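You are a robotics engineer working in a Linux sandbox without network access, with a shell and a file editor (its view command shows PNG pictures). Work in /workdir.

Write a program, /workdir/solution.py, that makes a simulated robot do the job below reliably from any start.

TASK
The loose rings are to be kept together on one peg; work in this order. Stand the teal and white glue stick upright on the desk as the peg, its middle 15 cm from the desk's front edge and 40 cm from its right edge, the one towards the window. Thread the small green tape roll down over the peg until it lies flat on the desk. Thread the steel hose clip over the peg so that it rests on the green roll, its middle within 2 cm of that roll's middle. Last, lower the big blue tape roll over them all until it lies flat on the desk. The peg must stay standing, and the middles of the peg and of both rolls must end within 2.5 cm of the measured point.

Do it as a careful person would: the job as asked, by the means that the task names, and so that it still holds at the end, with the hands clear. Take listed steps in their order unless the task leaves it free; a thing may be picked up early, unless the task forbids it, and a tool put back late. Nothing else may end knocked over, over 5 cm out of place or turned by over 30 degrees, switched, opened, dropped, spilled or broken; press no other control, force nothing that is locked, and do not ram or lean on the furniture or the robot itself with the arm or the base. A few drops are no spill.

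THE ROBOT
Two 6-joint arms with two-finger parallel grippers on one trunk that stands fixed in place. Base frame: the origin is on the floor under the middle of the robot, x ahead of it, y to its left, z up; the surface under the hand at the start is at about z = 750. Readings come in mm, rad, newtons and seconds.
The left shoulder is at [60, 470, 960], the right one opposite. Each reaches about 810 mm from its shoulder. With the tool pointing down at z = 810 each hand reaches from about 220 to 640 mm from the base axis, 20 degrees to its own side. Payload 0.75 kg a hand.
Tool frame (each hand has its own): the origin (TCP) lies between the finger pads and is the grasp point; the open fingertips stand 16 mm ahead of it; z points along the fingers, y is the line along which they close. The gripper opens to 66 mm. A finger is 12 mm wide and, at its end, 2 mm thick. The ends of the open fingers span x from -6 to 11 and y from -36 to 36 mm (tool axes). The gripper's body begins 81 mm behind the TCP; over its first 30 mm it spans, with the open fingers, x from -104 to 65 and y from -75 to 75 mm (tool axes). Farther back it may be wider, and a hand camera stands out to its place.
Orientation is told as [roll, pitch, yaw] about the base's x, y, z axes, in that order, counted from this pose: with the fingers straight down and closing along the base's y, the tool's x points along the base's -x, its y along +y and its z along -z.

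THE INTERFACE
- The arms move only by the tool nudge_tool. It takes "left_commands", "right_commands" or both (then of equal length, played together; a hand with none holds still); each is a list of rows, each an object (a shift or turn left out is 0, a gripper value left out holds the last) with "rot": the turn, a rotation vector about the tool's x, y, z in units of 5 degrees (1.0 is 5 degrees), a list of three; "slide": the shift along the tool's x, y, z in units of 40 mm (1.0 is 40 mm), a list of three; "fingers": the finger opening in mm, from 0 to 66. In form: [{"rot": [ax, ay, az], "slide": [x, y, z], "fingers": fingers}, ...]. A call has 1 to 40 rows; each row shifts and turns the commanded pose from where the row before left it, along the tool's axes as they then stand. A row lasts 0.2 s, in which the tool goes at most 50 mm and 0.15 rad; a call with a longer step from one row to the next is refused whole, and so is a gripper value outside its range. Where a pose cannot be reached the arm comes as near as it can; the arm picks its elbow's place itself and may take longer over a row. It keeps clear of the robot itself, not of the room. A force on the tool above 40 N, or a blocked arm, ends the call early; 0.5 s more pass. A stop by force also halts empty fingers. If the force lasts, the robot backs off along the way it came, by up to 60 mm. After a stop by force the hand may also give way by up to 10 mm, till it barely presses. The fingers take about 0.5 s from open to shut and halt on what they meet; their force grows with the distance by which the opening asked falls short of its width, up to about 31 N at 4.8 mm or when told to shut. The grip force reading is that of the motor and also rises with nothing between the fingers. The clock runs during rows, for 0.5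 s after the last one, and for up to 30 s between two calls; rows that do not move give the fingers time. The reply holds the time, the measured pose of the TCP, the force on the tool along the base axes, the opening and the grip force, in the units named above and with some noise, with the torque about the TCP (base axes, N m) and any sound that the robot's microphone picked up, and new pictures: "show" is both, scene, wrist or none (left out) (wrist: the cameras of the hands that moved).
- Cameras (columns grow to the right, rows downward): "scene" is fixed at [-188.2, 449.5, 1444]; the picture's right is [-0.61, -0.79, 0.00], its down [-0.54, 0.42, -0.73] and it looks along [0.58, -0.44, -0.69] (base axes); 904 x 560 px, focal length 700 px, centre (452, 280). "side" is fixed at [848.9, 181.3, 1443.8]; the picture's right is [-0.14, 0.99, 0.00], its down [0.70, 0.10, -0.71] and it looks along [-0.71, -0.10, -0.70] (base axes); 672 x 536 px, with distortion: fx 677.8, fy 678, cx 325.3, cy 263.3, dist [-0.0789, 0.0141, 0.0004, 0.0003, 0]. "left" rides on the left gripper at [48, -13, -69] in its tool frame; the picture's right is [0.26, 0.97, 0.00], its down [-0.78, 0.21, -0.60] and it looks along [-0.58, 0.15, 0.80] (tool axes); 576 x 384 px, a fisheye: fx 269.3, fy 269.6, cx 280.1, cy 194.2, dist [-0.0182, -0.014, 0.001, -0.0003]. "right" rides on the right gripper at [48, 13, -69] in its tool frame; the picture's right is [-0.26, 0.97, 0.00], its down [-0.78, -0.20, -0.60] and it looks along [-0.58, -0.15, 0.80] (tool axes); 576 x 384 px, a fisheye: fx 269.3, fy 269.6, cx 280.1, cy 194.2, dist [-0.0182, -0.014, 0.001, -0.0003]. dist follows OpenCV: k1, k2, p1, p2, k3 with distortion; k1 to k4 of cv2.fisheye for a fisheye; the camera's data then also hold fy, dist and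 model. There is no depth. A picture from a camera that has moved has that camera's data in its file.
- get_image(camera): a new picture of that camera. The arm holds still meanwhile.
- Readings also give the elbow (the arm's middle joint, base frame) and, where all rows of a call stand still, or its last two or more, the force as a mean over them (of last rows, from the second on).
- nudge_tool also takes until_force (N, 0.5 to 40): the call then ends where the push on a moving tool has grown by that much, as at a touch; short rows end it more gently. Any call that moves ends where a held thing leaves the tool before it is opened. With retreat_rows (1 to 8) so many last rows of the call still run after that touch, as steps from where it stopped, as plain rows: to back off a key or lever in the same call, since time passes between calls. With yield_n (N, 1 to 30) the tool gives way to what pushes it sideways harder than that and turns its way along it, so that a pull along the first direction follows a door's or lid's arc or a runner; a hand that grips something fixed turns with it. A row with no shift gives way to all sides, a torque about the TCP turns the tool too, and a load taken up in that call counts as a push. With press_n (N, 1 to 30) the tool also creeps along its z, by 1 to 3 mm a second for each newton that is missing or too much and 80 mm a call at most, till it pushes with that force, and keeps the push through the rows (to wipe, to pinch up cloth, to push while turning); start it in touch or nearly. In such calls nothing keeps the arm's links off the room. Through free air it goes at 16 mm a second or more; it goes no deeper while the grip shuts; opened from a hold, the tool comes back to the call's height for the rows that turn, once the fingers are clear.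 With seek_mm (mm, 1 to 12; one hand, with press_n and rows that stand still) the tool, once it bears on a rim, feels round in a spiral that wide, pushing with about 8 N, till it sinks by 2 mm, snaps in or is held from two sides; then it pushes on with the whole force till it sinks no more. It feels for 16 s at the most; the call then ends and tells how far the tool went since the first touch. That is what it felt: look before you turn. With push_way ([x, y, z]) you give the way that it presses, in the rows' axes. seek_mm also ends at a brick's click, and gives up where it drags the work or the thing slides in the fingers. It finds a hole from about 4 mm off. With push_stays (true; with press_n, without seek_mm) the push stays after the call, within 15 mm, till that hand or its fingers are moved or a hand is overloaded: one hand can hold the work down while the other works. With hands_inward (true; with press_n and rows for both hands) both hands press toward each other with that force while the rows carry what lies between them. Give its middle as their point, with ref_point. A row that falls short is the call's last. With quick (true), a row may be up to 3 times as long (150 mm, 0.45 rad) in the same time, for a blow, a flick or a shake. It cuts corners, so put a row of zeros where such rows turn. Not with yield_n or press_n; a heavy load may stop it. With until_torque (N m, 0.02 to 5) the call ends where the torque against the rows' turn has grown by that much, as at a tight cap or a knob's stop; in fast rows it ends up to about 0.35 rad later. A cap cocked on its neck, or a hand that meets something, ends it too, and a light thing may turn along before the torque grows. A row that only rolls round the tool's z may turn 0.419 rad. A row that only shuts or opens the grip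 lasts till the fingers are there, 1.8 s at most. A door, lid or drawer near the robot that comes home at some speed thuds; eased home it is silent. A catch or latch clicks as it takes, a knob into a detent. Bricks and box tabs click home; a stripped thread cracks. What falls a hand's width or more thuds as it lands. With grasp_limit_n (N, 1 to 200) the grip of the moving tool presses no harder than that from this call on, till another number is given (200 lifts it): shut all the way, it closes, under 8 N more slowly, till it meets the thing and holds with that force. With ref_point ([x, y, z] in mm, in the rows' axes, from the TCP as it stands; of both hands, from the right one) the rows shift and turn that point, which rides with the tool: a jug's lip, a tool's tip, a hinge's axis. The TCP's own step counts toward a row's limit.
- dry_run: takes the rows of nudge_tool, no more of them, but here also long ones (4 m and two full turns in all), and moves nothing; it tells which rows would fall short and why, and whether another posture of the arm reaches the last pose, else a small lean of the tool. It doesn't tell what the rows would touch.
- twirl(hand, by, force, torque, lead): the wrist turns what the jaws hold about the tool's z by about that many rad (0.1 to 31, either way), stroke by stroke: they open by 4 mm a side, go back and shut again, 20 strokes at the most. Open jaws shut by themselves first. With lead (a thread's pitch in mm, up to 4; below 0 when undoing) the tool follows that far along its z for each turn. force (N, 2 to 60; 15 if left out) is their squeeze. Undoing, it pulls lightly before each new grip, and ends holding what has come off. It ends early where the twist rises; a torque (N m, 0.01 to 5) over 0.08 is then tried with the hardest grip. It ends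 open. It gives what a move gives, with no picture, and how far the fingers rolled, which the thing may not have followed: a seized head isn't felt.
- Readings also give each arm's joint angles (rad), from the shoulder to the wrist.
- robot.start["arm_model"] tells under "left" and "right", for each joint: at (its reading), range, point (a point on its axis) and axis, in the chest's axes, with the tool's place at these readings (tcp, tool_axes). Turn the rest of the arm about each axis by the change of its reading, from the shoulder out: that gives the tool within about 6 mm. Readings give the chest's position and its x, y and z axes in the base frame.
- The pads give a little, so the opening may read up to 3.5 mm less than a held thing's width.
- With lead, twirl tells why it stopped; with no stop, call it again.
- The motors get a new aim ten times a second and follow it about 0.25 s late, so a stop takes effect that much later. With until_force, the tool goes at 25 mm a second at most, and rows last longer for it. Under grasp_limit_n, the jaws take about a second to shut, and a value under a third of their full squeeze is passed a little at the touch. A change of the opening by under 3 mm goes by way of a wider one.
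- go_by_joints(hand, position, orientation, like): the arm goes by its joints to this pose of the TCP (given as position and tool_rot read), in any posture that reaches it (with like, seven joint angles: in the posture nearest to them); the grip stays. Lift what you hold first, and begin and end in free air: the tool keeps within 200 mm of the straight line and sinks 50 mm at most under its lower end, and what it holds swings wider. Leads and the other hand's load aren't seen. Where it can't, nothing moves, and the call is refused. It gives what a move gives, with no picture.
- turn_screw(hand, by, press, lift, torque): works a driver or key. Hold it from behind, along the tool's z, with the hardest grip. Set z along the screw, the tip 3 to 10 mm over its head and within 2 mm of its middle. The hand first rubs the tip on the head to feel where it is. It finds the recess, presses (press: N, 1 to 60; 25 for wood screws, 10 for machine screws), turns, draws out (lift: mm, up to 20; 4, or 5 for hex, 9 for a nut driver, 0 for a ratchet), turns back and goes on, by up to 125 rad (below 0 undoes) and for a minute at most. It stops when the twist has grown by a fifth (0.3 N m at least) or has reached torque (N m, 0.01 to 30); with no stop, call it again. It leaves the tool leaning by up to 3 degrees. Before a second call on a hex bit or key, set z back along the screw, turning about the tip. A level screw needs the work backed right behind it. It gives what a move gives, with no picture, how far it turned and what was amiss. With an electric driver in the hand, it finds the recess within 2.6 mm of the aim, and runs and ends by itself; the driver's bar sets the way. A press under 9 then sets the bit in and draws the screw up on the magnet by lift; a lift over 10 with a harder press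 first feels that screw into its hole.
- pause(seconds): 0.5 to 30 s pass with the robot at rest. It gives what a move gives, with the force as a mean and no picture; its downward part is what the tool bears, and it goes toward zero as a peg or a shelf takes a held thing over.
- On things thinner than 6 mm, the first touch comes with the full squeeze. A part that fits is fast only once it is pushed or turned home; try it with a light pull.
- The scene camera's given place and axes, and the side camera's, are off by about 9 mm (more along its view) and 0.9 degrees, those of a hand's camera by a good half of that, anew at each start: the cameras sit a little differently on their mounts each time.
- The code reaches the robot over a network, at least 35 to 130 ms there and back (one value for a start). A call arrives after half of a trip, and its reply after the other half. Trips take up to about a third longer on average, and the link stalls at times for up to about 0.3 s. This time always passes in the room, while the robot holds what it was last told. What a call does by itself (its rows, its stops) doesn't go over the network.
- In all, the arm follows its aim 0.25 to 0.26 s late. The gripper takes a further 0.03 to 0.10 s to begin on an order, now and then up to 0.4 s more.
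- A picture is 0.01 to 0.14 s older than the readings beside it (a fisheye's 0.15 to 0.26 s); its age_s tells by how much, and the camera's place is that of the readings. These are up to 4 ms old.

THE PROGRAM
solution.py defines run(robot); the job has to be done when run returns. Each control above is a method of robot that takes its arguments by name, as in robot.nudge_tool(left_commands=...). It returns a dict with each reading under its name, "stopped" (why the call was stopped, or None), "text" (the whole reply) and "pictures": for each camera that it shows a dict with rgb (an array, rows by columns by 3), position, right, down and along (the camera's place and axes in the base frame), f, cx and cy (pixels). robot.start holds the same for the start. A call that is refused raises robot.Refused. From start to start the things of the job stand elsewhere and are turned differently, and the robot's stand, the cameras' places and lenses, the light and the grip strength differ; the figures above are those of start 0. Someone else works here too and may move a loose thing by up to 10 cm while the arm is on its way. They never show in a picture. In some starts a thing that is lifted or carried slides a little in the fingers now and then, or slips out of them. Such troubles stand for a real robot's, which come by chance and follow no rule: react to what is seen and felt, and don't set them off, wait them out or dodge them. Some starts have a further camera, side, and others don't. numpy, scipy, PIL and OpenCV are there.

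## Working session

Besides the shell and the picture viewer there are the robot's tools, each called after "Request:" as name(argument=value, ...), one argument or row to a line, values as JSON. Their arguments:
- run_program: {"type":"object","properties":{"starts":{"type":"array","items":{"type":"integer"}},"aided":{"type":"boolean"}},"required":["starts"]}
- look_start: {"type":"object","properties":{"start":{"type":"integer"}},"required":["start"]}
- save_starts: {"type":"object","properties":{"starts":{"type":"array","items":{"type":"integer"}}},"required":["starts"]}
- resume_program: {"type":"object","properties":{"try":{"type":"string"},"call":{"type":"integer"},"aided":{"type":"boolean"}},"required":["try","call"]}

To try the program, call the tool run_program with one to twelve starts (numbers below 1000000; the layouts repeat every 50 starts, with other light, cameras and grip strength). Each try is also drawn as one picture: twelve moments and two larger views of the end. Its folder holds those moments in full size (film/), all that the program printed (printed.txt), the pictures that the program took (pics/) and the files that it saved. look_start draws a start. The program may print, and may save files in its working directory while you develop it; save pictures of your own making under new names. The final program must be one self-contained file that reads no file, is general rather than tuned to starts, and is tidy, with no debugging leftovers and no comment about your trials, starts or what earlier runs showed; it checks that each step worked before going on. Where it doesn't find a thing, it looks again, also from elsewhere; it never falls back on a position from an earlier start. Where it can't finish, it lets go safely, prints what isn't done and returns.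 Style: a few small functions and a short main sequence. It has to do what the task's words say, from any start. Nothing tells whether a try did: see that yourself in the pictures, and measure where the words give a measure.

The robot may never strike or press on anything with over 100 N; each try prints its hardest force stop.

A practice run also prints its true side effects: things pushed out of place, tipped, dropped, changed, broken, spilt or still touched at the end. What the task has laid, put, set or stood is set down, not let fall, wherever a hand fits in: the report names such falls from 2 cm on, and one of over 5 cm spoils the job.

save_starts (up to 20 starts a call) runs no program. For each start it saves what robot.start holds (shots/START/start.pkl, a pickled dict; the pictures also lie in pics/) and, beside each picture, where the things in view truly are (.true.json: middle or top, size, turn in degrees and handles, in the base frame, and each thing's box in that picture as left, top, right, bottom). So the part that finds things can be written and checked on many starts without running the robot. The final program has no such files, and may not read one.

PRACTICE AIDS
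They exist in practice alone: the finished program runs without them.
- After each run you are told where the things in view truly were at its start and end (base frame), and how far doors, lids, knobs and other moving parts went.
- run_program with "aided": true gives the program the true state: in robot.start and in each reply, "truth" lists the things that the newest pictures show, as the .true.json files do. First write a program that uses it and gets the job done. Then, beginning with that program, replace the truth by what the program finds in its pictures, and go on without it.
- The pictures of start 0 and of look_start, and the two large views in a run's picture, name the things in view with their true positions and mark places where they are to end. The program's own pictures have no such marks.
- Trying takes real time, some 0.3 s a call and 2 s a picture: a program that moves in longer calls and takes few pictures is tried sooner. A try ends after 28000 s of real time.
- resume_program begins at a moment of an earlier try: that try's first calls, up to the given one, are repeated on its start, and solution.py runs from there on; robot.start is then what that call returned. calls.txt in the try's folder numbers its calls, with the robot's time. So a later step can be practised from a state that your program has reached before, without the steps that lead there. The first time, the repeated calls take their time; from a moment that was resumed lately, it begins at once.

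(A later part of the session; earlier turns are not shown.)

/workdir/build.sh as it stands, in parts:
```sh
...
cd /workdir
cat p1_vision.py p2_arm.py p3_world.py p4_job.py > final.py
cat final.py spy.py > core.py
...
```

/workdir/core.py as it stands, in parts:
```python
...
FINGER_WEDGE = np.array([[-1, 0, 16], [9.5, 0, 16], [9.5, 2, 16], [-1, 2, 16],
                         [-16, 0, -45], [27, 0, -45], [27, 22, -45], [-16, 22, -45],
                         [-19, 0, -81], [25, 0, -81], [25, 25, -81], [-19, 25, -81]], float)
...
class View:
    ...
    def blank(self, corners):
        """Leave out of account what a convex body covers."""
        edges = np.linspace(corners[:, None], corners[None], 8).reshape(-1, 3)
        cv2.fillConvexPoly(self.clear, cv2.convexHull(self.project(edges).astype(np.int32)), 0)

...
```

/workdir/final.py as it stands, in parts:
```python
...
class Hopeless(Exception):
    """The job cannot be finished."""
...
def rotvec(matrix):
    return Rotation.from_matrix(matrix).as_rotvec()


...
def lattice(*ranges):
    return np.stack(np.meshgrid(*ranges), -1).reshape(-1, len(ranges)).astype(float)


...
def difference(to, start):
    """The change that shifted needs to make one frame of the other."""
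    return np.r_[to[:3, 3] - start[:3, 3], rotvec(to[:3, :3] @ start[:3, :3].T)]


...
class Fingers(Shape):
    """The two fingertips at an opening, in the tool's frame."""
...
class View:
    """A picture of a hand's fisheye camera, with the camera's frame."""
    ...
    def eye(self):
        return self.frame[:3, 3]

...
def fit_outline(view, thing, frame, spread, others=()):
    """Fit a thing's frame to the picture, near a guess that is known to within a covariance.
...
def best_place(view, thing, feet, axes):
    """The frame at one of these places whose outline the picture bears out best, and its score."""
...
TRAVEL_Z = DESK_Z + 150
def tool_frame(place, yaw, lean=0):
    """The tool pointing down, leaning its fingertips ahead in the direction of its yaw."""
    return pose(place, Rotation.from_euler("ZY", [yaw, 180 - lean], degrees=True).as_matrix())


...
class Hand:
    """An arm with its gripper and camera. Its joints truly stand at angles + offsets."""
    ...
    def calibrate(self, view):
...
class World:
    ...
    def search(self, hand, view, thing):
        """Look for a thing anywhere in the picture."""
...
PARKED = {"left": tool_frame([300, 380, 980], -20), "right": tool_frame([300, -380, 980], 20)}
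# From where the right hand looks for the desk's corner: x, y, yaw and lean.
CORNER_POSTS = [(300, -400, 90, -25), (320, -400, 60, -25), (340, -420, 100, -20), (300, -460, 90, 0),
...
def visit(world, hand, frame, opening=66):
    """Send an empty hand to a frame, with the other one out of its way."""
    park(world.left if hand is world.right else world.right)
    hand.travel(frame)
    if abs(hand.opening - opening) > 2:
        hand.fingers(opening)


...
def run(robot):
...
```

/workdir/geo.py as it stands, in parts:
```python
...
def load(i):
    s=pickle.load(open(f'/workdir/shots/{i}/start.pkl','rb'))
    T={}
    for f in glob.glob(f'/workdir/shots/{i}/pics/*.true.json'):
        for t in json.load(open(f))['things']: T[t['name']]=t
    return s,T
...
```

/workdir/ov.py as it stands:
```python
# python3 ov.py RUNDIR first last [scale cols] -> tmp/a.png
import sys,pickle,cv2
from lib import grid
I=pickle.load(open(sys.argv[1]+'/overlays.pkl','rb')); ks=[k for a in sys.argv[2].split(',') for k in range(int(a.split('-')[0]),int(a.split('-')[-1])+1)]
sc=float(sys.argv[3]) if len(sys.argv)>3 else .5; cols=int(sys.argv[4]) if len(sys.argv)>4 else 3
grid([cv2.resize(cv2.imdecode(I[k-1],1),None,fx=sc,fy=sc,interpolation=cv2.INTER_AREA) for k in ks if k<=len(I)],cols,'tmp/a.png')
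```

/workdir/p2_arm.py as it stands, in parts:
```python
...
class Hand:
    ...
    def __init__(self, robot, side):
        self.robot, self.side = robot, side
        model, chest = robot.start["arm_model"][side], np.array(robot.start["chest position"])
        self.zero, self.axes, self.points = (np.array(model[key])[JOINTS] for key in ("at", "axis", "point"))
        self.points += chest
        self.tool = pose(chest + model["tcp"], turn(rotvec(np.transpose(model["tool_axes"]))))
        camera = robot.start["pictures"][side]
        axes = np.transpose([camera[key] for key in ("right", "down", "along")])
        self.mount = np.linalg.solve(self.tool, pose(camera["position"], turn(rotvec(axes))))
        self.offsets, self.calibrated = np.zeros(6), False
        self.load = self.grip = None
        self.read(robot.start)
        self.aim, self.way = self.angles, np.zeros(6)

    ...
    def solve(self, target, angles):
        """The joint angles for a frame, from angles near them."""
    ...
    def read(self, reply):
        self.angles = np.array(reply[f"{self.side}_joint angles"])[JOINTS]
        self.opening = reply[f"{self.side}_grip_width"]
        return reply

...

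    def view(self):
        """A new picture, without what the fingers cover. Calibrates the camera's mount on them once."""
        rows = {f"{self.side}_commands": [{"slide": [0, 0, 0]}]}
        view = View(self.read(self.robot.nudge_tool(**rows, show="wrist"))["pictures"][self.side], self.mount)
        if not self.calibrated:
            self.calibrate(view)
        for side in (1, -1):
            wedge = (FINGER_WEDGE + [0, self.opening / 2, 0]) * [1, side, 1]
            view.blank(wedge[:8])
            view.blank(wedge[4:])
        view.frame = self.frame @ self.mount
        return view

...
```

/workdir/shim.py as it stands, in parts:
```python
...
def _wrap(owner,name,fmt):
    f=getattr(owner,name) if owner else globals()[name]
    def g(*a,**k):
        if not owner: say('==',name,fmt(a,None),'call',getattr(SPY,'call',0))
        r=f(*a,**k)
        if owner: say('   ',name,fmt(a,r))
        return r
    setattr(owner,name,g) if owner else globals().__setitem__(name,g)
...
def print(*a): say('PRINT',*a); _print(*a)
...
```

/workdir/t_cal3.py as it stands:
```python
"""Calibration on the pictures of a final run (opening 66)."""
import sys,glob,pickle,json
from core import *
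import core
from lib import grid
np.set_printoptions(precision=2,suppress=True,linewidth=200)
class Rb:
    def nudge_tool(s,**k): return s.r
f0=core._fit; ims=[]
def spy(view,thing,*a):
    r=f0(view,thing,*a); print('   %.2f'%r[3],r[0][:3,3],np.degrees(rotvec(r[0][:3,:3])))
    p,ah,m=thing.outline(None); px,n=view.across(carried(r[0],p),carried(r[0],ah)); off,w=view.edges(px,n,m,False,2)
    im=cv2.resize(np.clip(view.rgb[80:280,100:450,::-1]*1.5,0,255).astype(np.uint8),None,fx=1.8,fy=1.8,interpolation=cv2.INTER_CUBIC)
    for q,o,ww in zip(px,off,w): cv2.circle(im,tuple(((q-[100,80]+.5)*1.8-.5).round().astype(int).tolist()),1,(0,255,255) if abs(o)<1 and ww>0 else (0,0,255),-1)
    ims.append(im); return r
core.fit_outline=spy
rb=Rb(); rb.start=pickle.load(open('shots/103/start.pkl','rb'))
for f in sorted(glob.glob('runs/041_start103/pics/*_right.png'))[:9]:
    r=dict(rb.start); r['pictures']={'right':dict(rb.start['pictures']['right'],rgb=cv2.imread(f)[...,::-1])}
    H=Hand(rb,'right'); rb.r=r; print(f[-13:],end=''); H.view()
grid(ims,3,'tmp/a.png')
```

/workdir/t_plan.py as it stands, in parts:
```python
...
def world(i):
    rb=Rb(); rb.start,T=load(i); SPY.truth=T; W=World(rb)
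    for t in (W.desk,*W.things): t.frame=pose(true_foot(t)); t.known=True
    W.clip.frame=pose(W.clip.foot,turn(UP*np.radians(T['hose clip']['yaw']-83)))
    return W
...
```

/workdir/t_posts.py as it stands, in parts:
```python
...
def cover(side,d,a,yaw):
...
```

```bash
cd /workdir && cat > t_cal4.py <<'E'
"""Calibration on the first pictures of each hand in final runs."""
import sys,glob,pickle,json,os
os.environ['OMP_NUM_THREADS']='1'
from final import *
import final
from multiprocessing import Pool
cv2.setNumThreads(1)
np.set_printoptions(precision=2,suppress=True,linewidth=200)
class Rb: pass
def cal(start,side,rgb):
    rb=Rb(); rb.start=start; H=Hand(rb,side); view=View(dict(start['pictures'][side],rgb=rgb),H.mount)
    fingers, across = Fingers(66), np.arange(-16, 16.1, 1.25)
    guess, _ = best_place(view, fingers, lattice(across, across, across[::2]) @ H.mount[:3, :3].T, np.eye(3))
    frame, _, _, matched = fit_outline(view, fingers, guess, np.diag([5, 5, 5, .008, .008, .008]) ** 2)
    return np.r_[matched,frame[:3,3],np.degrees(rotvec(frame[:3,:3]))]
def one(run):
    n=run.split('start')[1]; st=pickle.load(open(f'shots/{n}/start.pkl','rb')); out=run[5:]
    t=[t for t in json.load(open(f'shots/{n}/pics/000_scene.true.json')) if t['name']=='teal desk front strip'] if 0 else None
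    for side in('right','left'):
        R=np.array([cal(st,side,cv2.imread(f)[...,::-1]) for f in sorted(glob.glob(f'{run}/pics/*_{side}.png'))[:5]])
        good=R[R[:,0]>.85]
        out+=f'\n   {side:5} {R[:,0]}  spread {np.ptp(good[:,1:],0) if len(good) else None}'
    return out
if __name__=='__main__':
    with Pool(2) as p:
        for o in p.imap(one,sorted(glob.glob('runs/04[01]_start*'))): print(o,flush=True)
E
timeout 550 python3 t_cal4.py
```

```text
040_start101
   right [0.91 0.96 0.87 0.96 1.  ]  spread [0.05 0.03 0.07 0.12 0.2  0.08]
   left  [0.96 0.98 0.99 1.   0.89]  spread [0.07 0.04 0.17 0.05 0.08 0.05]
040_start107
   right [0.96 0.97 0.93 0.97 0.98]  spread [0.04 0.06 0.14 0.12 0.2  0.07]
   left  [0.99 0.99 1.   1.   0.99]  spread [0.   0.01 0.03 0.02 0.02 0.01]
040_start113
   right [0.96 1.   0.94 0.97 1.  ]  spread [0.07 0.08 0.17 0.11 0.14 0.09]
   left  [0.86 0.99 0.63 0.7  0.7 ]  spread [0.04 0.01 0.08 0.04 0.04 0.03]
040_start124
   right [0.98 0.91 0.84 0.94 0.98]  spread [0.03 0.04 0.06 0.09 0.08 0.06]
   left  [1.   0.99 0.49 0.44 0.51]  spread [0.   0.01 0.02 0.01 0.04 0.02]
040_start132
   right [1.   0.97 0.93 0.85 1.  ]  spread [0.03 0.02 0.03 0.02 0.05 0.04]
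   left  [0.91 1.   0.52 0.68 0.68]  spread [0.03 0.   0.08 0.07 0.   0.03]
040_start138
   right [1.   0.97 0.85 0.93 1.  ]  spread [0.04 0.03 0.05 0.07 0.07 0.07]
   left  [0.86 0.88 0.66 0.66 0.62]  spread [0.12 0.15 0.36 0.01 0.   0.08]
040_start141
   right [0.98 0.93 0.81 0.97 0.99]  spread [0.04 0.03 0.02 0.05 0.04 0.05]
   left  [0.92 1.   0.74 0.78 0.79]  spread [0.02 0.   0.06 0.06 0.08 0.04]
040_start146
   right [0.84 0.96 0.97 0.97 0.97]  spread [0.06 0.08 0.03 0.07 0.13 0.1 ]
   left  [0.95 0.91 0.85 0.76 0.62]  spread [0.   0.02 0.01 0.03 0.03 0.03]
040_start95
   right [0.99 0.96 0.85 0.97 0.98]  spread [0.04 0.04 0.04 0.08 0.03 0.03]
   left  [0.99 1.   0.56 0.48 0.51]  spread [0.01 0.   0.01 0.03 0.02 0.01]
040_start99
   right [0.93 0.97 0.82 0.99 0.99]  spread [0.03 0.03 0.06 0.07 0.02 0.03]
   left  [0.91 1.   0.55 0.62 0.59]  spread [0.03 0.11 0.04 0.23 0.14 0.08]
041_start103
   right [0.95 0.44 0.66 0.79 0.6 ]  spread [0. 0. 0. 0. 0. 0.]
   left  [0.94]  spread [0. 0. 0. 0. 0. 0.]
041_start110
   right [0.97 0.98 0.9  0.97 0.98]  spread [0.02 0.01 0.05 0.04 0.03 0.01]
   left  [0.98 0.9  0.6  0.58 0.56]  spread [0.03 0.02 0.02 0.01 0.05 0.05]
041_start115
   right [0.95 0.96 0.93 0.97 0.99]  spread [0.05 0.04 0.07 0.06 0.05 0.08]
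   left  [0.99 0.99 0.55 0.59 0.47]  spread [0.   0.01 0.04 0.03 0.03 0.02]
041_start118
   right [0.98 0.91 0.84 0.96 1.  ]  spread [0.03 0.04 0.06 0.09 0.06 0.03]
   left  [0.92 0.98 0.94 0.98 0.91]  spread [0.06 0.02 0.08 0.09 0.09 0.09]
041_start126
   right [0.95 0.98 0.98 0.99 0.99]  spread [0.05 0.06 0.08 0.16 0.2  0.07]
   left  [0.97 1.   0.96 0.97 0.81]  spread [0.03 0.04 0.08 0.07 0.06 0.03]
041_start129
   right [0.97 0.96 0.91 0.92 1.  ]  spread [0.05 0.05 0.1  0.11 0.08 0.06]
   left  [0.95 0.85 0.74 0.78 0.78]  spread [2.48 2.85 6.9  0.48 0.1  1.28]
041_start133
   right [0.83 0.96 0.98 0.89 0.98]  spread [0.05 0.06 0.13 0.12 0.12 0.1 ]
   left  [0.91 0.89 0.52 0.61 0.6 ]  spread [0.01 0.01 0.08 0.01 0.1  0.01]
041_start137
   right [0.95 0.96 0.94 0.91 1.  ]  spread [0.02 0.01 0.08 0.04 0.06 0.04]
   left  [0.99 1.   0.56 0.44 0.47]  spread [0.   0.01 0.03 0.   0.   0.04]
041_start144
   right [0.99 0.95 0.92 0.94 1.  ]  spread [0.05 0.05 0.03 0.09 0.16 0.07]
   left  [0.96 0.99 0.57 0.5  0.54]  spread [0.01 0.05 0.06 0.   0.08 0.07]
041_start188
   right [1.   0.96 0.94 0.91 1.  ]  spread [0.04 0.02 0.1  0.07 0.12 0.04]
   left  [0.97 0.99 0.55 0.44 0.6 ]  spread [0.01 0.01 0.   0.05 0.02 0.01]
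```

```bash
cd /workdir && sed -i 's/^rb=Rb(); rb.start=pickle.*/run,side=sys.argv[1:3]; rb=Rb(); rb.start=pickle.load(open("shots\/%s\/start.pkl"%run.split("start")[1],"rb"))/; s/^for f in sorted.*/for f in sorted(glob.glob(f"runs\/{run}\/pics\/*_{side}.png"))[:int(sys.argv[3])]:/; s/{.right.:dict(rb.start\[.pictures.\]\[.right.\]/{side:dict(rb.start["pictures"][side]/; s/H=Hand(rb,.right.)/H=Hand(rb,side)/; s/view.rgb\[80:280,100:450/view.rgb[80:280,100:480/' t_cal3.py && python3 t_cal3.py 041_start129 left 3; cat runs/041_start129/printed.txt
```

```text
/000_left.png   0.95 [-14.39  -0.77  12.94] [ 0.07 -0.06  0.03]
/017_left.png   0.85 [-11.9   -3.62   6.05] [ 0.55  0.04 -1.25]
/020_left.png   0.74 [-11.92  -3.57   5.97] [ 0.55 -0.   -1.21]
Trying again: something is in the left hand's way.
Trying again: something is in the left hand's way.
Trying again: the hose clip lies otherwise than planned.
Trying again: the hose clip lies otherwise than planned.
Trying again: the hose clip lies otherwise than planned.
Trying again: the blue tape roll lies otherwise than planned.
Trying again: the blue tape roll slipped out of the fingers.
The peg stands with all three rings on it.
```

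View /workdir/tmp/a.png

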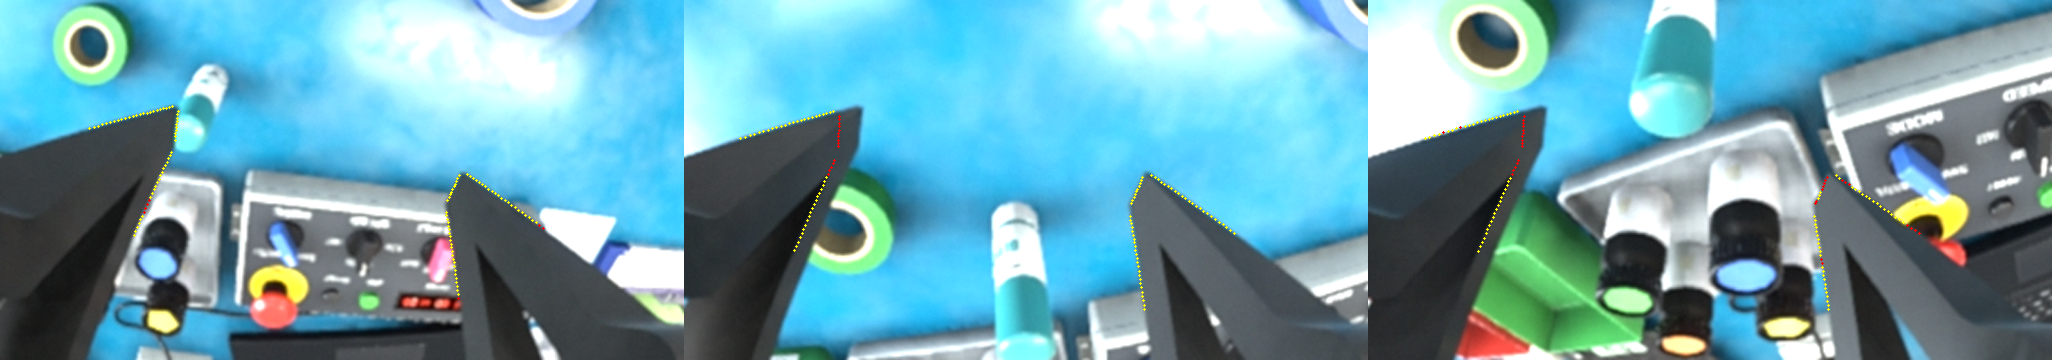

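```bash
cd /workdir && cat > t_cal5.py <<'E'
"""Mount errors in camera axes over all saved starts, with a wide search."""
import sys,glob,pickle,json,os,time
os.environ['OMP_NUM_THREADS']='1'
from final import *
from multiprocessing import Pool
cv2.setNumThreads(1)
np.set_printoptions(precision=2,suppress=True,linewidth=200)
class Rb: pass
def cal(start,side):
    rb=Rb(); rb.start=start; H=Hand(rb,side); view=View(start['pictures'][side],H.mount); t=time.process_time()
    fingers, across = Fingers(start[side+'_grip_width']), np.arange(-20, 20.1, 1.25)
    guess, _ = best_place(view, fingers, lattice(across, across, np.arange(-35,35.1,2.5)) @ H.mount[:3, :3].T, np.eye(3))
    frame, _, _, matched = fit_outline(view, fingers, guess, np.diag([5, 5, 5, .008, .008, .008]) ** 2)
    return np.r_[matched,frame[:3,3]@H.mount[:3,:3],np.degrees(rotvec(frame[:3,:3])),time.process_time()-t]
def one(d):
    st=pickle.load(open(d+'/start.pkl','rb')); 
    tr=json.load(open(d+'/pics/000_scene.true.json')); tr=tr if isinstance(tr,list) else [v for v in tr.values() if isinstance(v,list)][0]
    s=[t for t in tr if t['name']=='teal desk front strip'][0]['top']
    return [np.r_[int(d[6:]),cal(st,side),s[0]-135,s[1]-870] for side in('right','left')]
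if __name__=='__main__':
    with Pool(2) as p: R=np.array(p.map(one,sorted(glob.glob('shots/*'))))
    np.save('tmp/cal5.npy',R); A=R.reshape(-1,R.shape[-1]); G=A[A[:,1]>.85]
    print(np.sort(A[:,1])); print('sd',G.std(0)); print('min',G.min(0)); print('max',G.max(0))
E
timeout 570 python3 t_cal5.py
```

```text
[0.5  0.67 0.78 0.8  0.81 0.82 0.83 0.83 0.84 0.85 0.85 0.85 0.86 0.86 0.86 0.88 0.88 0.88 0.89 0.89 0.89 0.89 0.89 0.9  0.9  0.9  0.9  0.91 0.91 0.91 0.91 0.91 0.91 0.91 0.91 0.91 0.91 0.92 0.92
 0.92 0.92 0.92 0.92 0.93 0.93 0.93 0.93 0.93 0.93 0.93 0.93 0.93 0.94 0.94 0.94 0.94 0.94 0.94 0.94 0.94 0.94 0.94 0.94 0.95 0.95 0.95 0.95 0.95 0.95 0.95 0.95 0.95 0.95 0.95 0.95 0.95 0.95 0.95
 0.95 0.95 0.96 0.96 0.96 0.96 0.96 0.96 0.96 0.96 0.96 0.96 0.97 0.97 0.97 0.97 0.97 0.97 0.97 0.97 0.97 0.97 0.97 0.97 0.97 0.97 0.97 0.97 0.97 0.97 0.97 0.97 0.97 0.97 0.97 0.97 0.97 0.97 0.97
 0.98 0.98 0.98 0.98 0.98 0.98 0.98 0.98 0.98 0.98 0.98 0.98 0.98 0.98 0.98 0.98 0.98 0.98 0.98 0.98 0.98 0.98 0.98 0.98 0.98 0.99 0.99 0.99 0.99 0.99 0.99 0.99 0.99 0.99 0.99 0.99 0.99 0.99 0.99
 0.99 0.99 0.99 0.99 0.99 0.99 0.99 0.99 0.99 0.99 0.99 0.99 0.99 0.99 0.99 0.99 1.   1.   1.   1.   1.   1.   1.   1.   1.   1.   1.   1.   1.   1.   1.   1.   1.   1.   1.   1.   1.   1.   1.
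 1.   1.   1.   1.   1.  ]
sd [41.56  0.04  3.32  3.1   6.46  0.18  0.16  0.31  0.26 20.61 33.11]
min [   0.      0.85  -11.08   -8.77  -16.94   -0.53   -0.38   -0.66    1.35  250.   -520.  ]
max [ 188.      1.      6.46    7.09   19.89    0.36    0.5     0.89    2.91  300.   -420.  ]
```

```bash
cd /workdir && python3 - <<'E'
import re
def sub(f,a,b):
    s=open(f).read(); assert s.count(a)==1,(f,a,s.count(a)); open(f,'w').write(s.replace(a,b))
sub('p2_arm.py','''        self.offsets, self.calibrated = np.zeros(6), False
''','''        self.offsets = np.zeros(6)
''')
s=open('p2_arm.py').read(); i=s.index('    def view(self):')
tail=s[i:]; print(repr(tail[-200:]))
s=s[:i]+'''    def picture(self):
        """A new picture, with the camera's frame in the tool's."""
        rows = {f"{self.side}_commands": [{"slide": [0, 0, 0]}]}
        return View(self.read(self.robot.nudge_tool(**rows, show="wrist"))["pictures"][self.side], self.mount)

    def view(self):
        """A new picture of the room, without what the fingers cover."""
        view = self.picture()
        for side in (1, -1):
            wedge = (FINGER_WEDGE + [0, self.opening / 2, 0]) * [1, side, 1]
            view.blank(wedge[:8])
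            view.blank(wedge[4:])
        view.frame = self.frame @ self.mount
        return view

    def fit_mount(self):
        """How well a new picture shows the fingertips, and the camera's mount that follows from them."""
        view, fingers, across = self.picture(), Fingers(self.opening), np.arange(-16, 16.1, 1.25)
        guess, _ = best_place(view, fingers, lattice(across, across, 2 * across) @ self.mount[:3, :3].T, np.eye(3))
        if guess is None:
            return 0, self.mount
        frame, _, _, matched = fit_outline(view, fingers, guess, np.diag([5, 5, 5, .008, .008, .008]) ** 2)
        return matched, np.linalg.solve(frame, self.mount)


'''
open('p2_arm.py','w').write(s)
E
grep -n "calibrated\|CORNER_POSTS\|find_desk" p*.py spy.py shim.py; tail -c 300 old/p2_arm_041.py | od -c | tail -3; head -5 p3_world.py; cat shim.py; cat res.py
```

```text
'ers, guess, np.diag([5, 5, 5, .008, .008, .008]) ** 2)\n        if matched > .85:\n            self.calibrated, self.mount = True, np.linalg.solve(frame, self.mount)\n            view.frame = self.mount\n'
p3_world.py:142:        if not hand.calibrated:
p4_job.py:7:CORNER_POSTS = [(300, -400, 90, -25), (320, -400, 60, -25), (340, -420, 100, -20), (300, -460, 90, 0),
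p4_job.py:24:def find_desk(world):
p4_job.py:26:    for x, y, yaw, lean in CORNER_POSTS * 2:
p4_job.py:326:                find_desk(world)
0000420                   v   i   e   w   .   f   r   a   m   e       =
0000440       s   e   l   f   .   m   o   u   n   t  \n
0000454


# ---------------------------------------------------------------- what is known

OFFSET_SPREAD = [.02, .02, .02, .05, .05, .05]
import traceback as _tb
class _Robot:
    def __init__(s,r): s.r=r; s.start=note(r.start); s.Refused=r.Refused; s.n=0; SPY.log.append(('start',{},s.strip(r.start)))
    def strip(s,reply):
        c=dict(reply); c['pictures']={k:{a:b for a,b in v.items() if a!='rgb'} for k,v in reply.get('pictures',{}).items()}; c['call']=s.n; return c
    def __getattr__(s,name):
        def call(**k):
            r=note(getattr(s.r,name)(**k)); s.n+=1; SPY.call=s.n; SPY.log.append((name,k,s.strip(r))); SPY.reply=r
            if r.get('stopped'): say('!!! stopped',r['stopped'])
            extra=[l for l in r['text'].split('\n') if l.split(':')[0] not in r]
            if extra: say('!!! text',extra)
            return r
        return call
def _wrap(owner,name,fmt):
    f=getattr(owner,name) if owner else globals()[name]
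    def g(*a,**k):
        if not owner: say('==',name,fmt(a,None),'call',getattr(SPY,'call',0))
        r=f(*a,**k)
        if owner: say('   ',name,fmt(a,r))
        return r
    setattr(owner,name,g) if owner else globals().__setitem__(name,g)
def _yl(T): return '%s yaw %.0f lean %.0f'%(T[:3,3],np.degrees(np.arctan2(-T[0,1],T[1,1])),np.degrees(np.arcsin(-T[2,0])))
_wrap(Hand,'glide',lambda a,r:'%s %s err %s t=%.0f'%(a[0].side,_yl(a[1]),r,SPY.reply['time_s']))
_wrap(Hand,'fingers',lambda a,r:'%s -> %s'%(a[1],a[0].opening))
_wrap(None,'pick',lambda a,r:'%s %s %s'%(a[1].side,a[2].name,_yl(a[3])))
_wrap(None,'place',lambda a,r:'%s %s %s'%(a[1].side,a[1].load.name,_yl(a[2])))
_wrap(None,'drag',lambda a,r:'%s %s %s to %s'%(a[2].hand.side,a[1].name,_yl(a[2].take),a[2].give[:3,3]))
_print=print
def print(*a): say('PRINT',*a); _print(*a)
_run=run
def run(robot):
    try: _run(_Robot(robot))
    except Exception: say(_tb.format_exc()); _print(_tb.format_exc()[-400:])
    open('out.txt','w').write('\n'.join(SPY.lines)); _pk.dump(SPY.log,open('log.pkl','wb')); _pk.dump(SPY.images,open('overlays.pkl','wb'))
"""Compact summary of dev runs."""
import sys,re,pickle,glob,numpy as np
np.set_printoptions(precision=1,suppress=True,linewidth=200)
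for run in sorted(sum([glob.glob('runs/%s*'%a) for a in sys.argv[1:]],[]),key=lambda r:(r[5:8],int(r.split('start')[1]))):
    try: L=open(run+'/out.txt').read().split('\n'); log=pickle.load(open(run+'/log.pkl','rb'))
    except Exception as e: print(run,'no log'); continue
    T={}
    for _,_,r in log: T.update({t['name']:t for t in r.get('truth',[])})
    seq=[]; look=0
    for l in L:
        if l.startswith('look'): look=int(l.split()[1])
        if l.startswith('== pick'): w=l.split(); seq.append(w[2][0].upper()+':'+w[3][:2]+'@%d'%(look+1))
        if l.startswith('PRINT') or l.startswith('!!!') or 'Traceback' in l: seq.append('[%d %s]'%(look,l.replace('PRINT the ','')[:60]))
    s=''
    if 'teal desk front strip' in T:
        g=np.array(T['teal desk front strip']['top'][:2])+[15,-470]
        s=' '.join('%s%s'%(n[:4],np.array(T[n]['centre'][:2])-g) for n in ('glue stick','insulating tape','masking tape') if n in T)
    print(run[5:],'t=%.0f'%log[-1][2]['time_s'],s,'\n    ',' '.join(seq))
```

```bash
cd /workdir && python3 - <<'E'
def sub(f,a,b):
    s=open(f).read(); assert s.count(a)==1,(f,a,s.count(a)); open(f,'w').write(s.replace(a,b))
s=open('p2_arm.py').read(); open('p2_arm.py','w').write(s.rstrip('\n')+'\n')
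sub('p3_world.py','''        if not hand.calibrated:
            return seen
''','')
sub('p4_job.py','''# From where the right hand looks for the desk's corner''','''# Where a hand's camera has the desk behind both fingertips: x, y to the hand's own side, and yaw.
FINGER_POSTS = [(295, 190, 0), (290, 100, 0), (305, 145, 10), (285, 235, -10), (315, 60, 0)]
# From where the right hand looks for the desk's corner''')
sub('p4_job.py','''def find_desk(world):''','''def calibrate(world, hand):
    """Take the true mount of a hand's camera from the picture that shows its fingertips best."""
    best, mount = .8, None
    for x, y, yaw in FINGER_POSTS:
        visit(world, hand, tool_frame([x, y if hand is world.left else -y, TRAVEL_Z + 20], yaw))
        matched, fitted = hand.fit_mount()
        if matched > best:
            best, mount = matched, fitted
        if best > .95:
            break
    if mount is None:
        raise Hopeless(f"the {hand.side} camera does not show the fingertips")
    hand.mount = mount


def find_desk(world):''')
sub('p4_job.py','''                find_desk(world)
''','''                calibrate(world, world.left)
                calibrate(world, world.right)
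                find_desk(world)
''')
sub('shim.py','''_wrap(Hand,'fingers\'''','''_wrap(Hand,'fit_mount',lambda a,r:'%s %.2f %s'%(a[0].side,r[0],difference(r[1],a[0].mount)[:3]))
_wrap(Hand,'fingers\'''')
E
./build.sh dev; diff final.py old/final_041.py | head -120
```

```text
427c427
<         self.offsets = np.zeros(6)
---
>         self.offsets, self.calibrated = np.zeros(6), False
529,533d528
<     def picture(self):
<         """A new picture, with the camera's frame in the tool's."""
<         rows = {f"{self.side}_commands": [{"slide": [0, 0, 0]}]}
<         return View(self.read(self.robot.nudge_tool(**rows, show="wrist"))["pictures"][self.side], self.mount)
< 
535,536c530,534
<         """A new picture of the room, without what the fingers cover."""
<         view = self.picture()
---
>         """A new picture, without what the fingers cover. Calibrates the camera's mount on them once."""
>         rows = {f"{self.side}_commands": [{"slide": [0, 0, 0]}]}
>         view = View(self.read(self.robot.nudge_tool(**rows, show="wrist"))["pictures"][self.side], self.mount)
>         if not self.calibrated:
>             self.calibrate(view)
544,549c542,544
<     def fit_mount(self):
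<         """How well a new picture shows the fingertips, and the camera's mount that follows from them."""
<         view, fingers, across = self.picture(), Fingers(self.opening), np.arange(-16, 16.1, 1.25)
<         guess, _ = best_place(view, fingers, lattice(across, across, 2 * across) @ self.mount[:3, :3].T, np.eye(3))
<         if guess is None:
<             return 0, self.mount
---
>     def calibrate(self, view):
>         fingers, across = Fingers(self.opening), np.arange(-16, 16.1, 1.25)
>         guess, _ = best_place(view, fingers, lattice(across, across, across[::2]) @ self.mount[:3, :3].T, np.eye(3))
551c546,548
<         return matched, np.linalg.solve(frame, self.mount)
---
>         if matched > .85:
>             self.calibrated, self.mount = True, np.linalg.solve(frame, self.mount)
>             view.frame = self.mount
692a690,691
>         if not hand.calibrated:
>             return seen
713,714d711
< # Where a hand's camera has the desk behind both fingertips: x, y to the hand's own side, and yaw.
< FINGER_POSTS = [(295, 190, 0), (290, 100, 0), (305, 145, 10), (285, 235, -10), (315, 60, 0)]
733,747d729
< def calibrate(world, hand):
<     """Take the true mount of a hand's camera from the picture that shows its fingertips best."""
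<     best, mount = .8, None
<     for x, y, yaw in FINGER_POSTS:
<         visit(world, hand, tool_frame([x, y if hand is world.left else -y, TRAVEL_Z + 20], yaw))
<         matched, fitted = hand.fit_mount()
<         if matched > best:
<             best, mount = matched, fitted
<         if best > .95:
<             break
<     if mount is None:
<         raise Hopeless(f"the {hand.side} camera does not show the fingertips")
<     hand.mount = mount
< 
< 
1050,1051d1031
<                 calibrate(world, world.left)
<                 calibrate(world, world.right)
```

Request:
run_program(
  starts=[103,129],
  aided=true,
)

```text
start 103: the program ran to its end; ended at 397 s after 255 calls; force stops 0; side effects: none; picture: runs/044_start103/film.png
truly, at the start (base frame, mm): glue stick middle [461.0, 10.0, 798.0], turned 114.0 degrees; teal desk front strip top [385.0, 400.0, 750.0], turned -90.0 degrees; insulating tape middle [452.0, 128.0, 759.0], turned -140.0 degrees; hose clip middle [452.0, -196.0, 756.0], turned 102.0 degrees; masking tape middle [380.0, 349.0, 762.0], turned -172.0 degrees; mode dial middle [546.0, 181.0, 802.0], turned to 0.0 degrees (shut 0.0, open 60.0); blue-spot cap middle [561.0, 83.0, 821.0], turned -90.0 degrees; speed dial middle [546.0, 246.0, 802.0], turned to 90.0 degrees (shut 0.0, open 180.0); blue-topped cylinder middle [561.0, 83.0, 789.0], turned -90.0 degrees; green-spot cap middle [561.0, 11.0, 821.0], turned -40.0 degrees; emergency stop button middle [608.0, 179.0, 819.0], slid to 0.0 (shut 0.0, open 6.0); rear belt selector middle [546.0, 312.0, 802.0], turned to 0.0 degrees (shut -45.0, open 45.0); green-topped cylinder middle [561.0, 11.0, 789.0], turned -40.0 degrees; yellow-spot cap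 middle [629.0, 83.0, 821.0], turned 10.0 degrees; reset button middle [609.0, 230.0, 794.0], slid to -0.0 (shut 0.0, open 3.0); jog button middle [609.0, 265.0, 794.0], slid to -0.0 (shut 0.0, open 3.0)
truly, at the end (base frame, mm): glue stick middle [404.0, -68.0, 798.0], turned 107.0 degrees; teal desk front strip top [385.0, 400.0, 750.0], turned -90.0 degrees; insulating tape middle [401.0, -65.0, 759.0], turned 159.0 degrees; hose clip middle [404.0, -63.0, 775.0], turned 146.0 degrees; masking tape middle [404.0, -67.0, 762.0], turned -134.0 degrees; front belt selector middle [546.0, 378.0, 802.0], turned to 0.0 degrees (shut -45.0, open 45.0); rear belt selector middle [546.0, 312.0, 802.0], turned to 0.0 degrees (shut -45.0, open 45.0); speed dial middle [546.0, 246.0, 802.0], turned to 90.0 degrees (shut 0.0, open 180.0); power switch middle [609.0, 390.0, 796.0], turned to 11.0 degrees (shut -11.0, open 11.0); mode dial middle [546.0, 181.0, 802.0], turned to 0.0 degrees (shut 0.0, open 60.0); speed table note middle [569.0, 479.0, 751.0]; jog button middle [609.0, 265.0, 794.0], slid to -0.0 (shut 0.0, open 3.0); reject bin middle [595.0, -235.0, 775.0], turned -90.0 degrees; reset button middle [609.0, 230.0, 794.0], slid to -0.0 (shut 0.0, open 3.0); emergency stop button middle [608.0, 179.0, 819.0], slid to 0.0 (shut 0.0, open 6.0); blue-spot cap middle [561.0, 83.0, 821.0], turned -90.0 degrees
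truly, parts that move: mode dial turns from 0 (shut) to 60 (open) degrees: 0 at the start, 0 to 0 on the way, 0 at the end; speed dial turns from 0 (shut) to 180 (open) degrees: 90 at the start, 90 to 90 on the way, 90 at the end; emergency stop button slides from 0 (shut) to 6 (open) mm: 0 at the start, 0 to 0 on the way, 0 at the end; rear belt selector turns from -45 (shut) to 45 (open) degrees: 0 at the start, 0 to 0 on the way, 0 at the end; reset button slides from 0 (shut) to 3 (open) mm: -0 at the start, -0 to -0 on the way, -0 at the end; jog button slides from 0 (shut) to 3 (open) mm: -0 at the start, -0 to -0 on the way, -0 at the end; front belt selector turns from -45 (shut) to 45 (open) degrees: 0 at the start, 0 to 0 on the way, 0 at the end; power switch turns from -11 (shut) to 11 (open) degrees: 11 at the start, 11 to 11 on the way, 11 at the end
The peg stands with all three rings on it.

start 129: the program ran to its end; ended at 517 s after 344 calls; force stops 0; side effects: none; picture: runs/044_start129/film.png
truly, at the start (base frame, mm): glue stick middle [438.0, 159.0, 798.0], turned -58.0 degrees; teal desk front strip top [385.0, 450.0, 750.0], turned -90.0 degrees; insulating tape middle [412.0, 64.0, 759.0], turned 69.0 degrees; hose clip middle [397.0, -168.0, 756.0], turned -176.0 degrees; masking tape middle [299.0, 378.0, 762.0], turned 11.0 degrees; mode dial middle [546.0, 231.0, 802.0], turned to 0.0 degrees (shut 0.0, open 60.0); blue-spot cap middle [561.0, 133.0, 821.0], turned -90.0 degrees; speed dial middle [546.0, 296.0, 802.0], turned to 90.0 degrees (shut 0.0, open 180.0); emergency stop button middle [608.0, 229.0, 819.0], slid to 0.0 (shut 0.0, open 6.0); rear belt selector middle [546.0, 362.0, 802.0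], turned to 0.0 degrees (shut -45.0, open 45.0); blue-topped cylinder middle [561.0, 133.0, 789.0], turned -90.0 degrees; green-spot cap middle [561.0, 61.0, 821.0], turned -40.0 degrees; reset button middle [609.0, 280.0, 794.0], slid to -0.0 (shut 0.0, open 3.0); yellow-spot cap middle [629.0, 133.0, 821.0], turned 10.0 degrees; green-topped cylinder middle [561.0, 61.0, 789.0], turned -40.0 degrees; jog button middle [609.0, 315.0, 794.0], slid to -0.0 (shut 0.0, open 3.0)
truly, at the end (base frame, mm): glue stick middle [402.0, -21.0, 798.0], turned -95.0 degrees; teal desk front strip top [385.0, 450.0, 750.0], turned -90.0 degrees; insulating tape middle [401.0, -18.0, 759.0], turned 47.0 degrees; hose clip middle [402.0, -16.0, 775.0], turned 155.0 degrees; masking tape middle [402.0, -20.0, 762.0], turned 64.0 degrees; rear belt selector middle [546.0, 362.0, 802.0], turned to 0.0 degrees (shut -45.0, open 45.0); front belt selector middle [546.0, 428.0, 802.0], turned to 0.0 degrees (shut -45.0, open 45.0); speed dial middle [546.0, 296.0, 802.0], turned to 90.0 degrees (shut 0.0, open 180.0); mode dial middle [546.0, 231.0, 802.0], turned to 0.0 degrees (shut 0.0, open 60.0); power switch middle [609.0, 440.0, 796.0], turned to 11.0 degrees (shut -11.0, open 11.0); jog button middle [609.0, 315.0, 794.0], slid to -0.0 (shut 0.0, open 3.0); reset button middle [609.0, 280.0, 794.0], slid to -0.0 (shut 0.0, open 3.0); emergency stop button middle [608.0, 229.0, 819.0], slid to 0.0 (shut 0.0, open 6.0); speed table note middle [569.0, 529.0, 751.0]; blue-spot cap middle [561.0, 133.0, 821.0], turned -90.0 degrees; blue-topped cylinder middle [561.0, 133.0, 789.0], turned -90.0 degrees
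truly, parts that move: mode dial turns from 0 (shut) to 60 (open) degrees: 0 at the start, 0 to 0 on the way, 0 at the end; speed dial turns from 0 (shut) to 180 (open) degrees: 90 at the start, 90 to 90 on the way, 90 at the end; emergency stop button slides from 0 (shut) to 6 (open) mm: 0 at the start, 0 to 0 on the way, 0 at the end; rear belt selector turns from -45 (shut) to 45 (open) degrees: 0 at the start, 0 to 0 on the way, 0 at the end; reset button slides from 0 (shut) to 3 (open) mm: -0 at the start, -0 to -0 on the way, -0 at the end; jog button slides from 0 (shut) to 3 (open) mm: -0 at the start, -0 to -0 on the way, -0 at the end; front belt selector turns from -45 (shut) to 45 (open) degrees: 0 at the start, 0 to 0 on the way, 0 at the end; power switch turns from -11 (shut) to 11 (open) degrees: 11 at the start, 11 to 11 on the way, 11 at the end
Trying again: the hose clip lies otherwise than planned.
Trying again: the hose clip lies otherwise than planned.
The peg stands with all three rings on it.
```

```bash
cd /workdir && python3 res.py 044; head -24 runs/044_start103/out.txt; echo; head -14 runs/044_start129/out.txt; grep -n -B9 -A3 "PRINT Trying" runs/044_start129/out.txt | cut -c1-200
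```

```text
044_start103 t=397 glue[4. 2.] insu[1. 5.] mask[4. 3.] 
     R:gl@6 L:gr@21 R:gr@38 R:ho@55 L:bl@71 R:bl@88 [104 PRINT The peg stands with all three rings on it.]
044_start129 t=517 glue[ 2. -1.] insu[1. 2.] mask[2. 0.] 
     L:gl@6 R:gl@21 L:gr@36 R:gr@53 R:ho@70 [73 PRINT Trying again: the hose clip lies otherwise than planne] R:ho@74 [74 PRINT Trying again: the hose clip lies otherwise than planne] R:ho@75 L:bl@91 R:bl@108 [124 PRINT The peg stands with all three rings on it.]
    glide right [ 300. -380.  980.] yaw 20 lean 0 err [-2.3  1.3  2.5] t=4
    glide left [295. 190. 920.] yaw -0 lean 0 err [1.8 0.6 0.7] t=6
    best finger 0.84 [-2.  -1.8 -6.7] 17576 1.1s
    fit finger vis 1.00 match 1.00 shift [-0.7  0.1  1.4] [0.  0.1 0.2]
    fit_mount left 1.00 [2.8 1.5 5.4]
    glide left [300. 380. 980.] yaw -20 lean 0 err [-1.6 -0.6  0.1] t=10
    glide right [ 295. -190.  920.] yaw -0 lean 0 err [ 1.5 -2.6 -5.8] t=13
    best finger 0.85 [-0.1  0.2  3.7] 17576 0.8s
    fit finger vis 1.00 match 0.99 shift [ 0.3 -0.2 -1. ] [ 0.1  0.1 -0.6]
    fit_mount right 0.99 [-0.2  0.3 -2.7]
    glide right [ 300. -400.  920.] yaw 90 lean -25 err [0.6 3.3 3.5] t=20
look 1 right [ 300.6 -396.7  923.5] ['desk']
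    best desk   0.70 [ 258.9 -487.6  750. ] 2348 0.3s
    fit desk   vis 1.00 match 1.00 shift [ 9.5 -1.7  0.5] [-0.1 -0.3  2.6]
    seen desk err[ 10.5 -17.8  -0. ] | offsets [-0.3  0.   0.   0.8  0.7  1.5]
    glide right [ 320. -400.  920.] yaw 60 lean -25 err [-1.4 -1.2 -4.7] t=23
look 2 right [ 318.6 -401.2  915.3] []
    fit desk   vis 0.68 match 1.00 shift [-2.9  0.2  7.9] [-3.1 -0.4  0.5]
    seen desk err[3.9 1.2 0. ] | offsets [-0.4  0.   0.1  3.7 -0.5  0.5]
    glide right [ 362.6 -168.4  900. ] yaw 80 lean 0 err [-1.5 -2.5 -0.3] t=27
look 3 right [ 361.  -170.8  899.7] ['blue ', 'green', 'glue ', 'hose ']
    fit desk   vis 0.12 match 1.00 shift [-2.2  0.3  0.3] [-0.1  0.1 -0.1]
    best green  0.16 [ 439.8 -193.8  750. ] 22240 1.1s
    best glue s 0.74 [457.8  10.2 750. ] 22711 0.1s

    glide right [ 300. -380.  980.] yaw 20 lean 0 err [-2.3  0.9  0.4] t=4
    glide left [295. 190. 920.] yaw -0 lean 0 err [2.2 1.4 0.4] t=6
    best finger 0.85 [-14.7  -1.   12.1] 17576 1.1s
    fit finger vis 1.00 match 1.00 shift [0.3 0.3 0.8] [ 0.  -0.1  0. ]
    fit_mount left 1.00 [ 14.3   0.7 -13. ]
    glide left [300. 380. 980.] yaw -20 lean 0 err [-0.8 -1.3  1.3] t=11
    glide right [ 295. -190.  920.] yaw -0 lean 0 err [ 1.3 -2.5 -1.9] t=14
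    best finger 0.85 [-1.5 -0.1 -0.5] 17576 1.0s
    fit finger vis 1.00 match 0.99 shift [-0.7  0.2  0.8] [-0.3 -0.   0.4]
    fit_mount right 0.99 [ 2.2 -0.  -0.3]
    glide right [ 300. -400.  920.] yaw 90 lean -25 err [-0.9  3.1  1. ] t=21
look 1 right [ 299.1 -396.9  921. ] ['desk']
    best desk   0.66 [ 249.5 -425.7  750. ] 2472 0.2s
    fit desk   vis 1.00 match 0.77 shift [-3.8  2.1  0.9] [-0.8  0.6 -1.4]
568-    fit green  vis 0.54 match 1.00 shift [-0.  -0.5 -0.9] [ 0.1  0.1 -0. ]
569-    fit hose c vis 1.00 match 0.92 shift [-0.1 -0.4 -0.5] [ 0.2  0.1 -0. ]
570-    seen desk err[5.5 2.6 0. ]; glue  err[-1.5  5.   0.4]; green err[-2.5  3.9  0.2]; hose  err[ 0.6  3.6 -0.2] | offsets [ 1.4  0.6 -0.7 -1.  -1.2 -0.2]
571-    glide right [ 398.3 -166.9  810.5] yaw 70 lean 15 err [0.  1.9 2.1] t=316
572-look 73 right [ 398.3 -165.   812.6] ['hose ']
573-    fit glue s vis 0.68 match 0.84 shift [-1.   0.2  0.2] [-0.   0.   0.1]
574-    fit green  vis 0.51 match 0.98 shift [-0.1  0.3 -0.6] [ 0.1  0.1 -0. ]
575-    fit hose c vis 1.00 match 0.96 shift [ 0.3  0.3 -0.4] [ 0.2  0.  -0. ]
576-    seen glue  err[-1.6  5.   0.5]; green err[-2.5  3.8  0.1]; hose  err[ 0.6  3.5 -0.3] | offsets [ 1.3  0.6 -0.7 -1.  -1.2 -0.2]
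577:PRINT Trying again: the hose clip lies otherwise than planned.
578-== pick right hose clip [ 399.1 -167.7  770.4] yaw 20 lean 15 call 209
579-    glide right [ 398.5 -165.5  900. ] yaw 70 lean 15 err [ 0.3 -1.9 -1.4] t=320
580-    glide right [ 367.6 -179.2  900. ] yaw 20 lean 15 err [ 3.3 -0.3  1.7] t=323
581-look 74 right [ 370.9 -179.5  901.7] ['hose ']
582-    fit desk   vis 0.53 match 1.00 shift [ 0.9 -1.   0.3] [-0.1  0.2  0.4]
583-    fit glue s vis 0.57 match 0.86 shift [1.1 0.1 1.3] [-0.  -0.2 -0.1]
584-    fit green  vis 0.83 match 0.93 shift [-0.3  0.1 -0. ] [-0. -0.  0.]
585-    fit hose c vis 1.00 match 0.92 shift [-0.6  0.2 -0.4] [ 0.1  0.  -0.1]
586-    seen desk err[5.3 2.1 0. ]; glue  err[-1.5  5.   0.5]; green err[-2.5  3.8  0.1]; hose  err[ 0.4  3.6 -0.3] | offsets [ 1.3  0.6 -0.6 -1.1 -1.2 -0.1]
587:PRINT Trying again: the hose clip lies otherwise than planned.
588-== pick right hose clip [ 398.7 -165.2  770. ] yaw 70 lean 5 call 212
589-    glide right [ 394.9 -175.8  900. ] yaw 70 lean 5 err [-2.1  0.5 -2.1] t=327
590-look 75 right [ 392.8 -175.3  897.9] ['hose ']
```

```bash
cd /workdir && python3 ov.py runs/044_start129 70-75 0.55 3
```

```text
(no output)
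```

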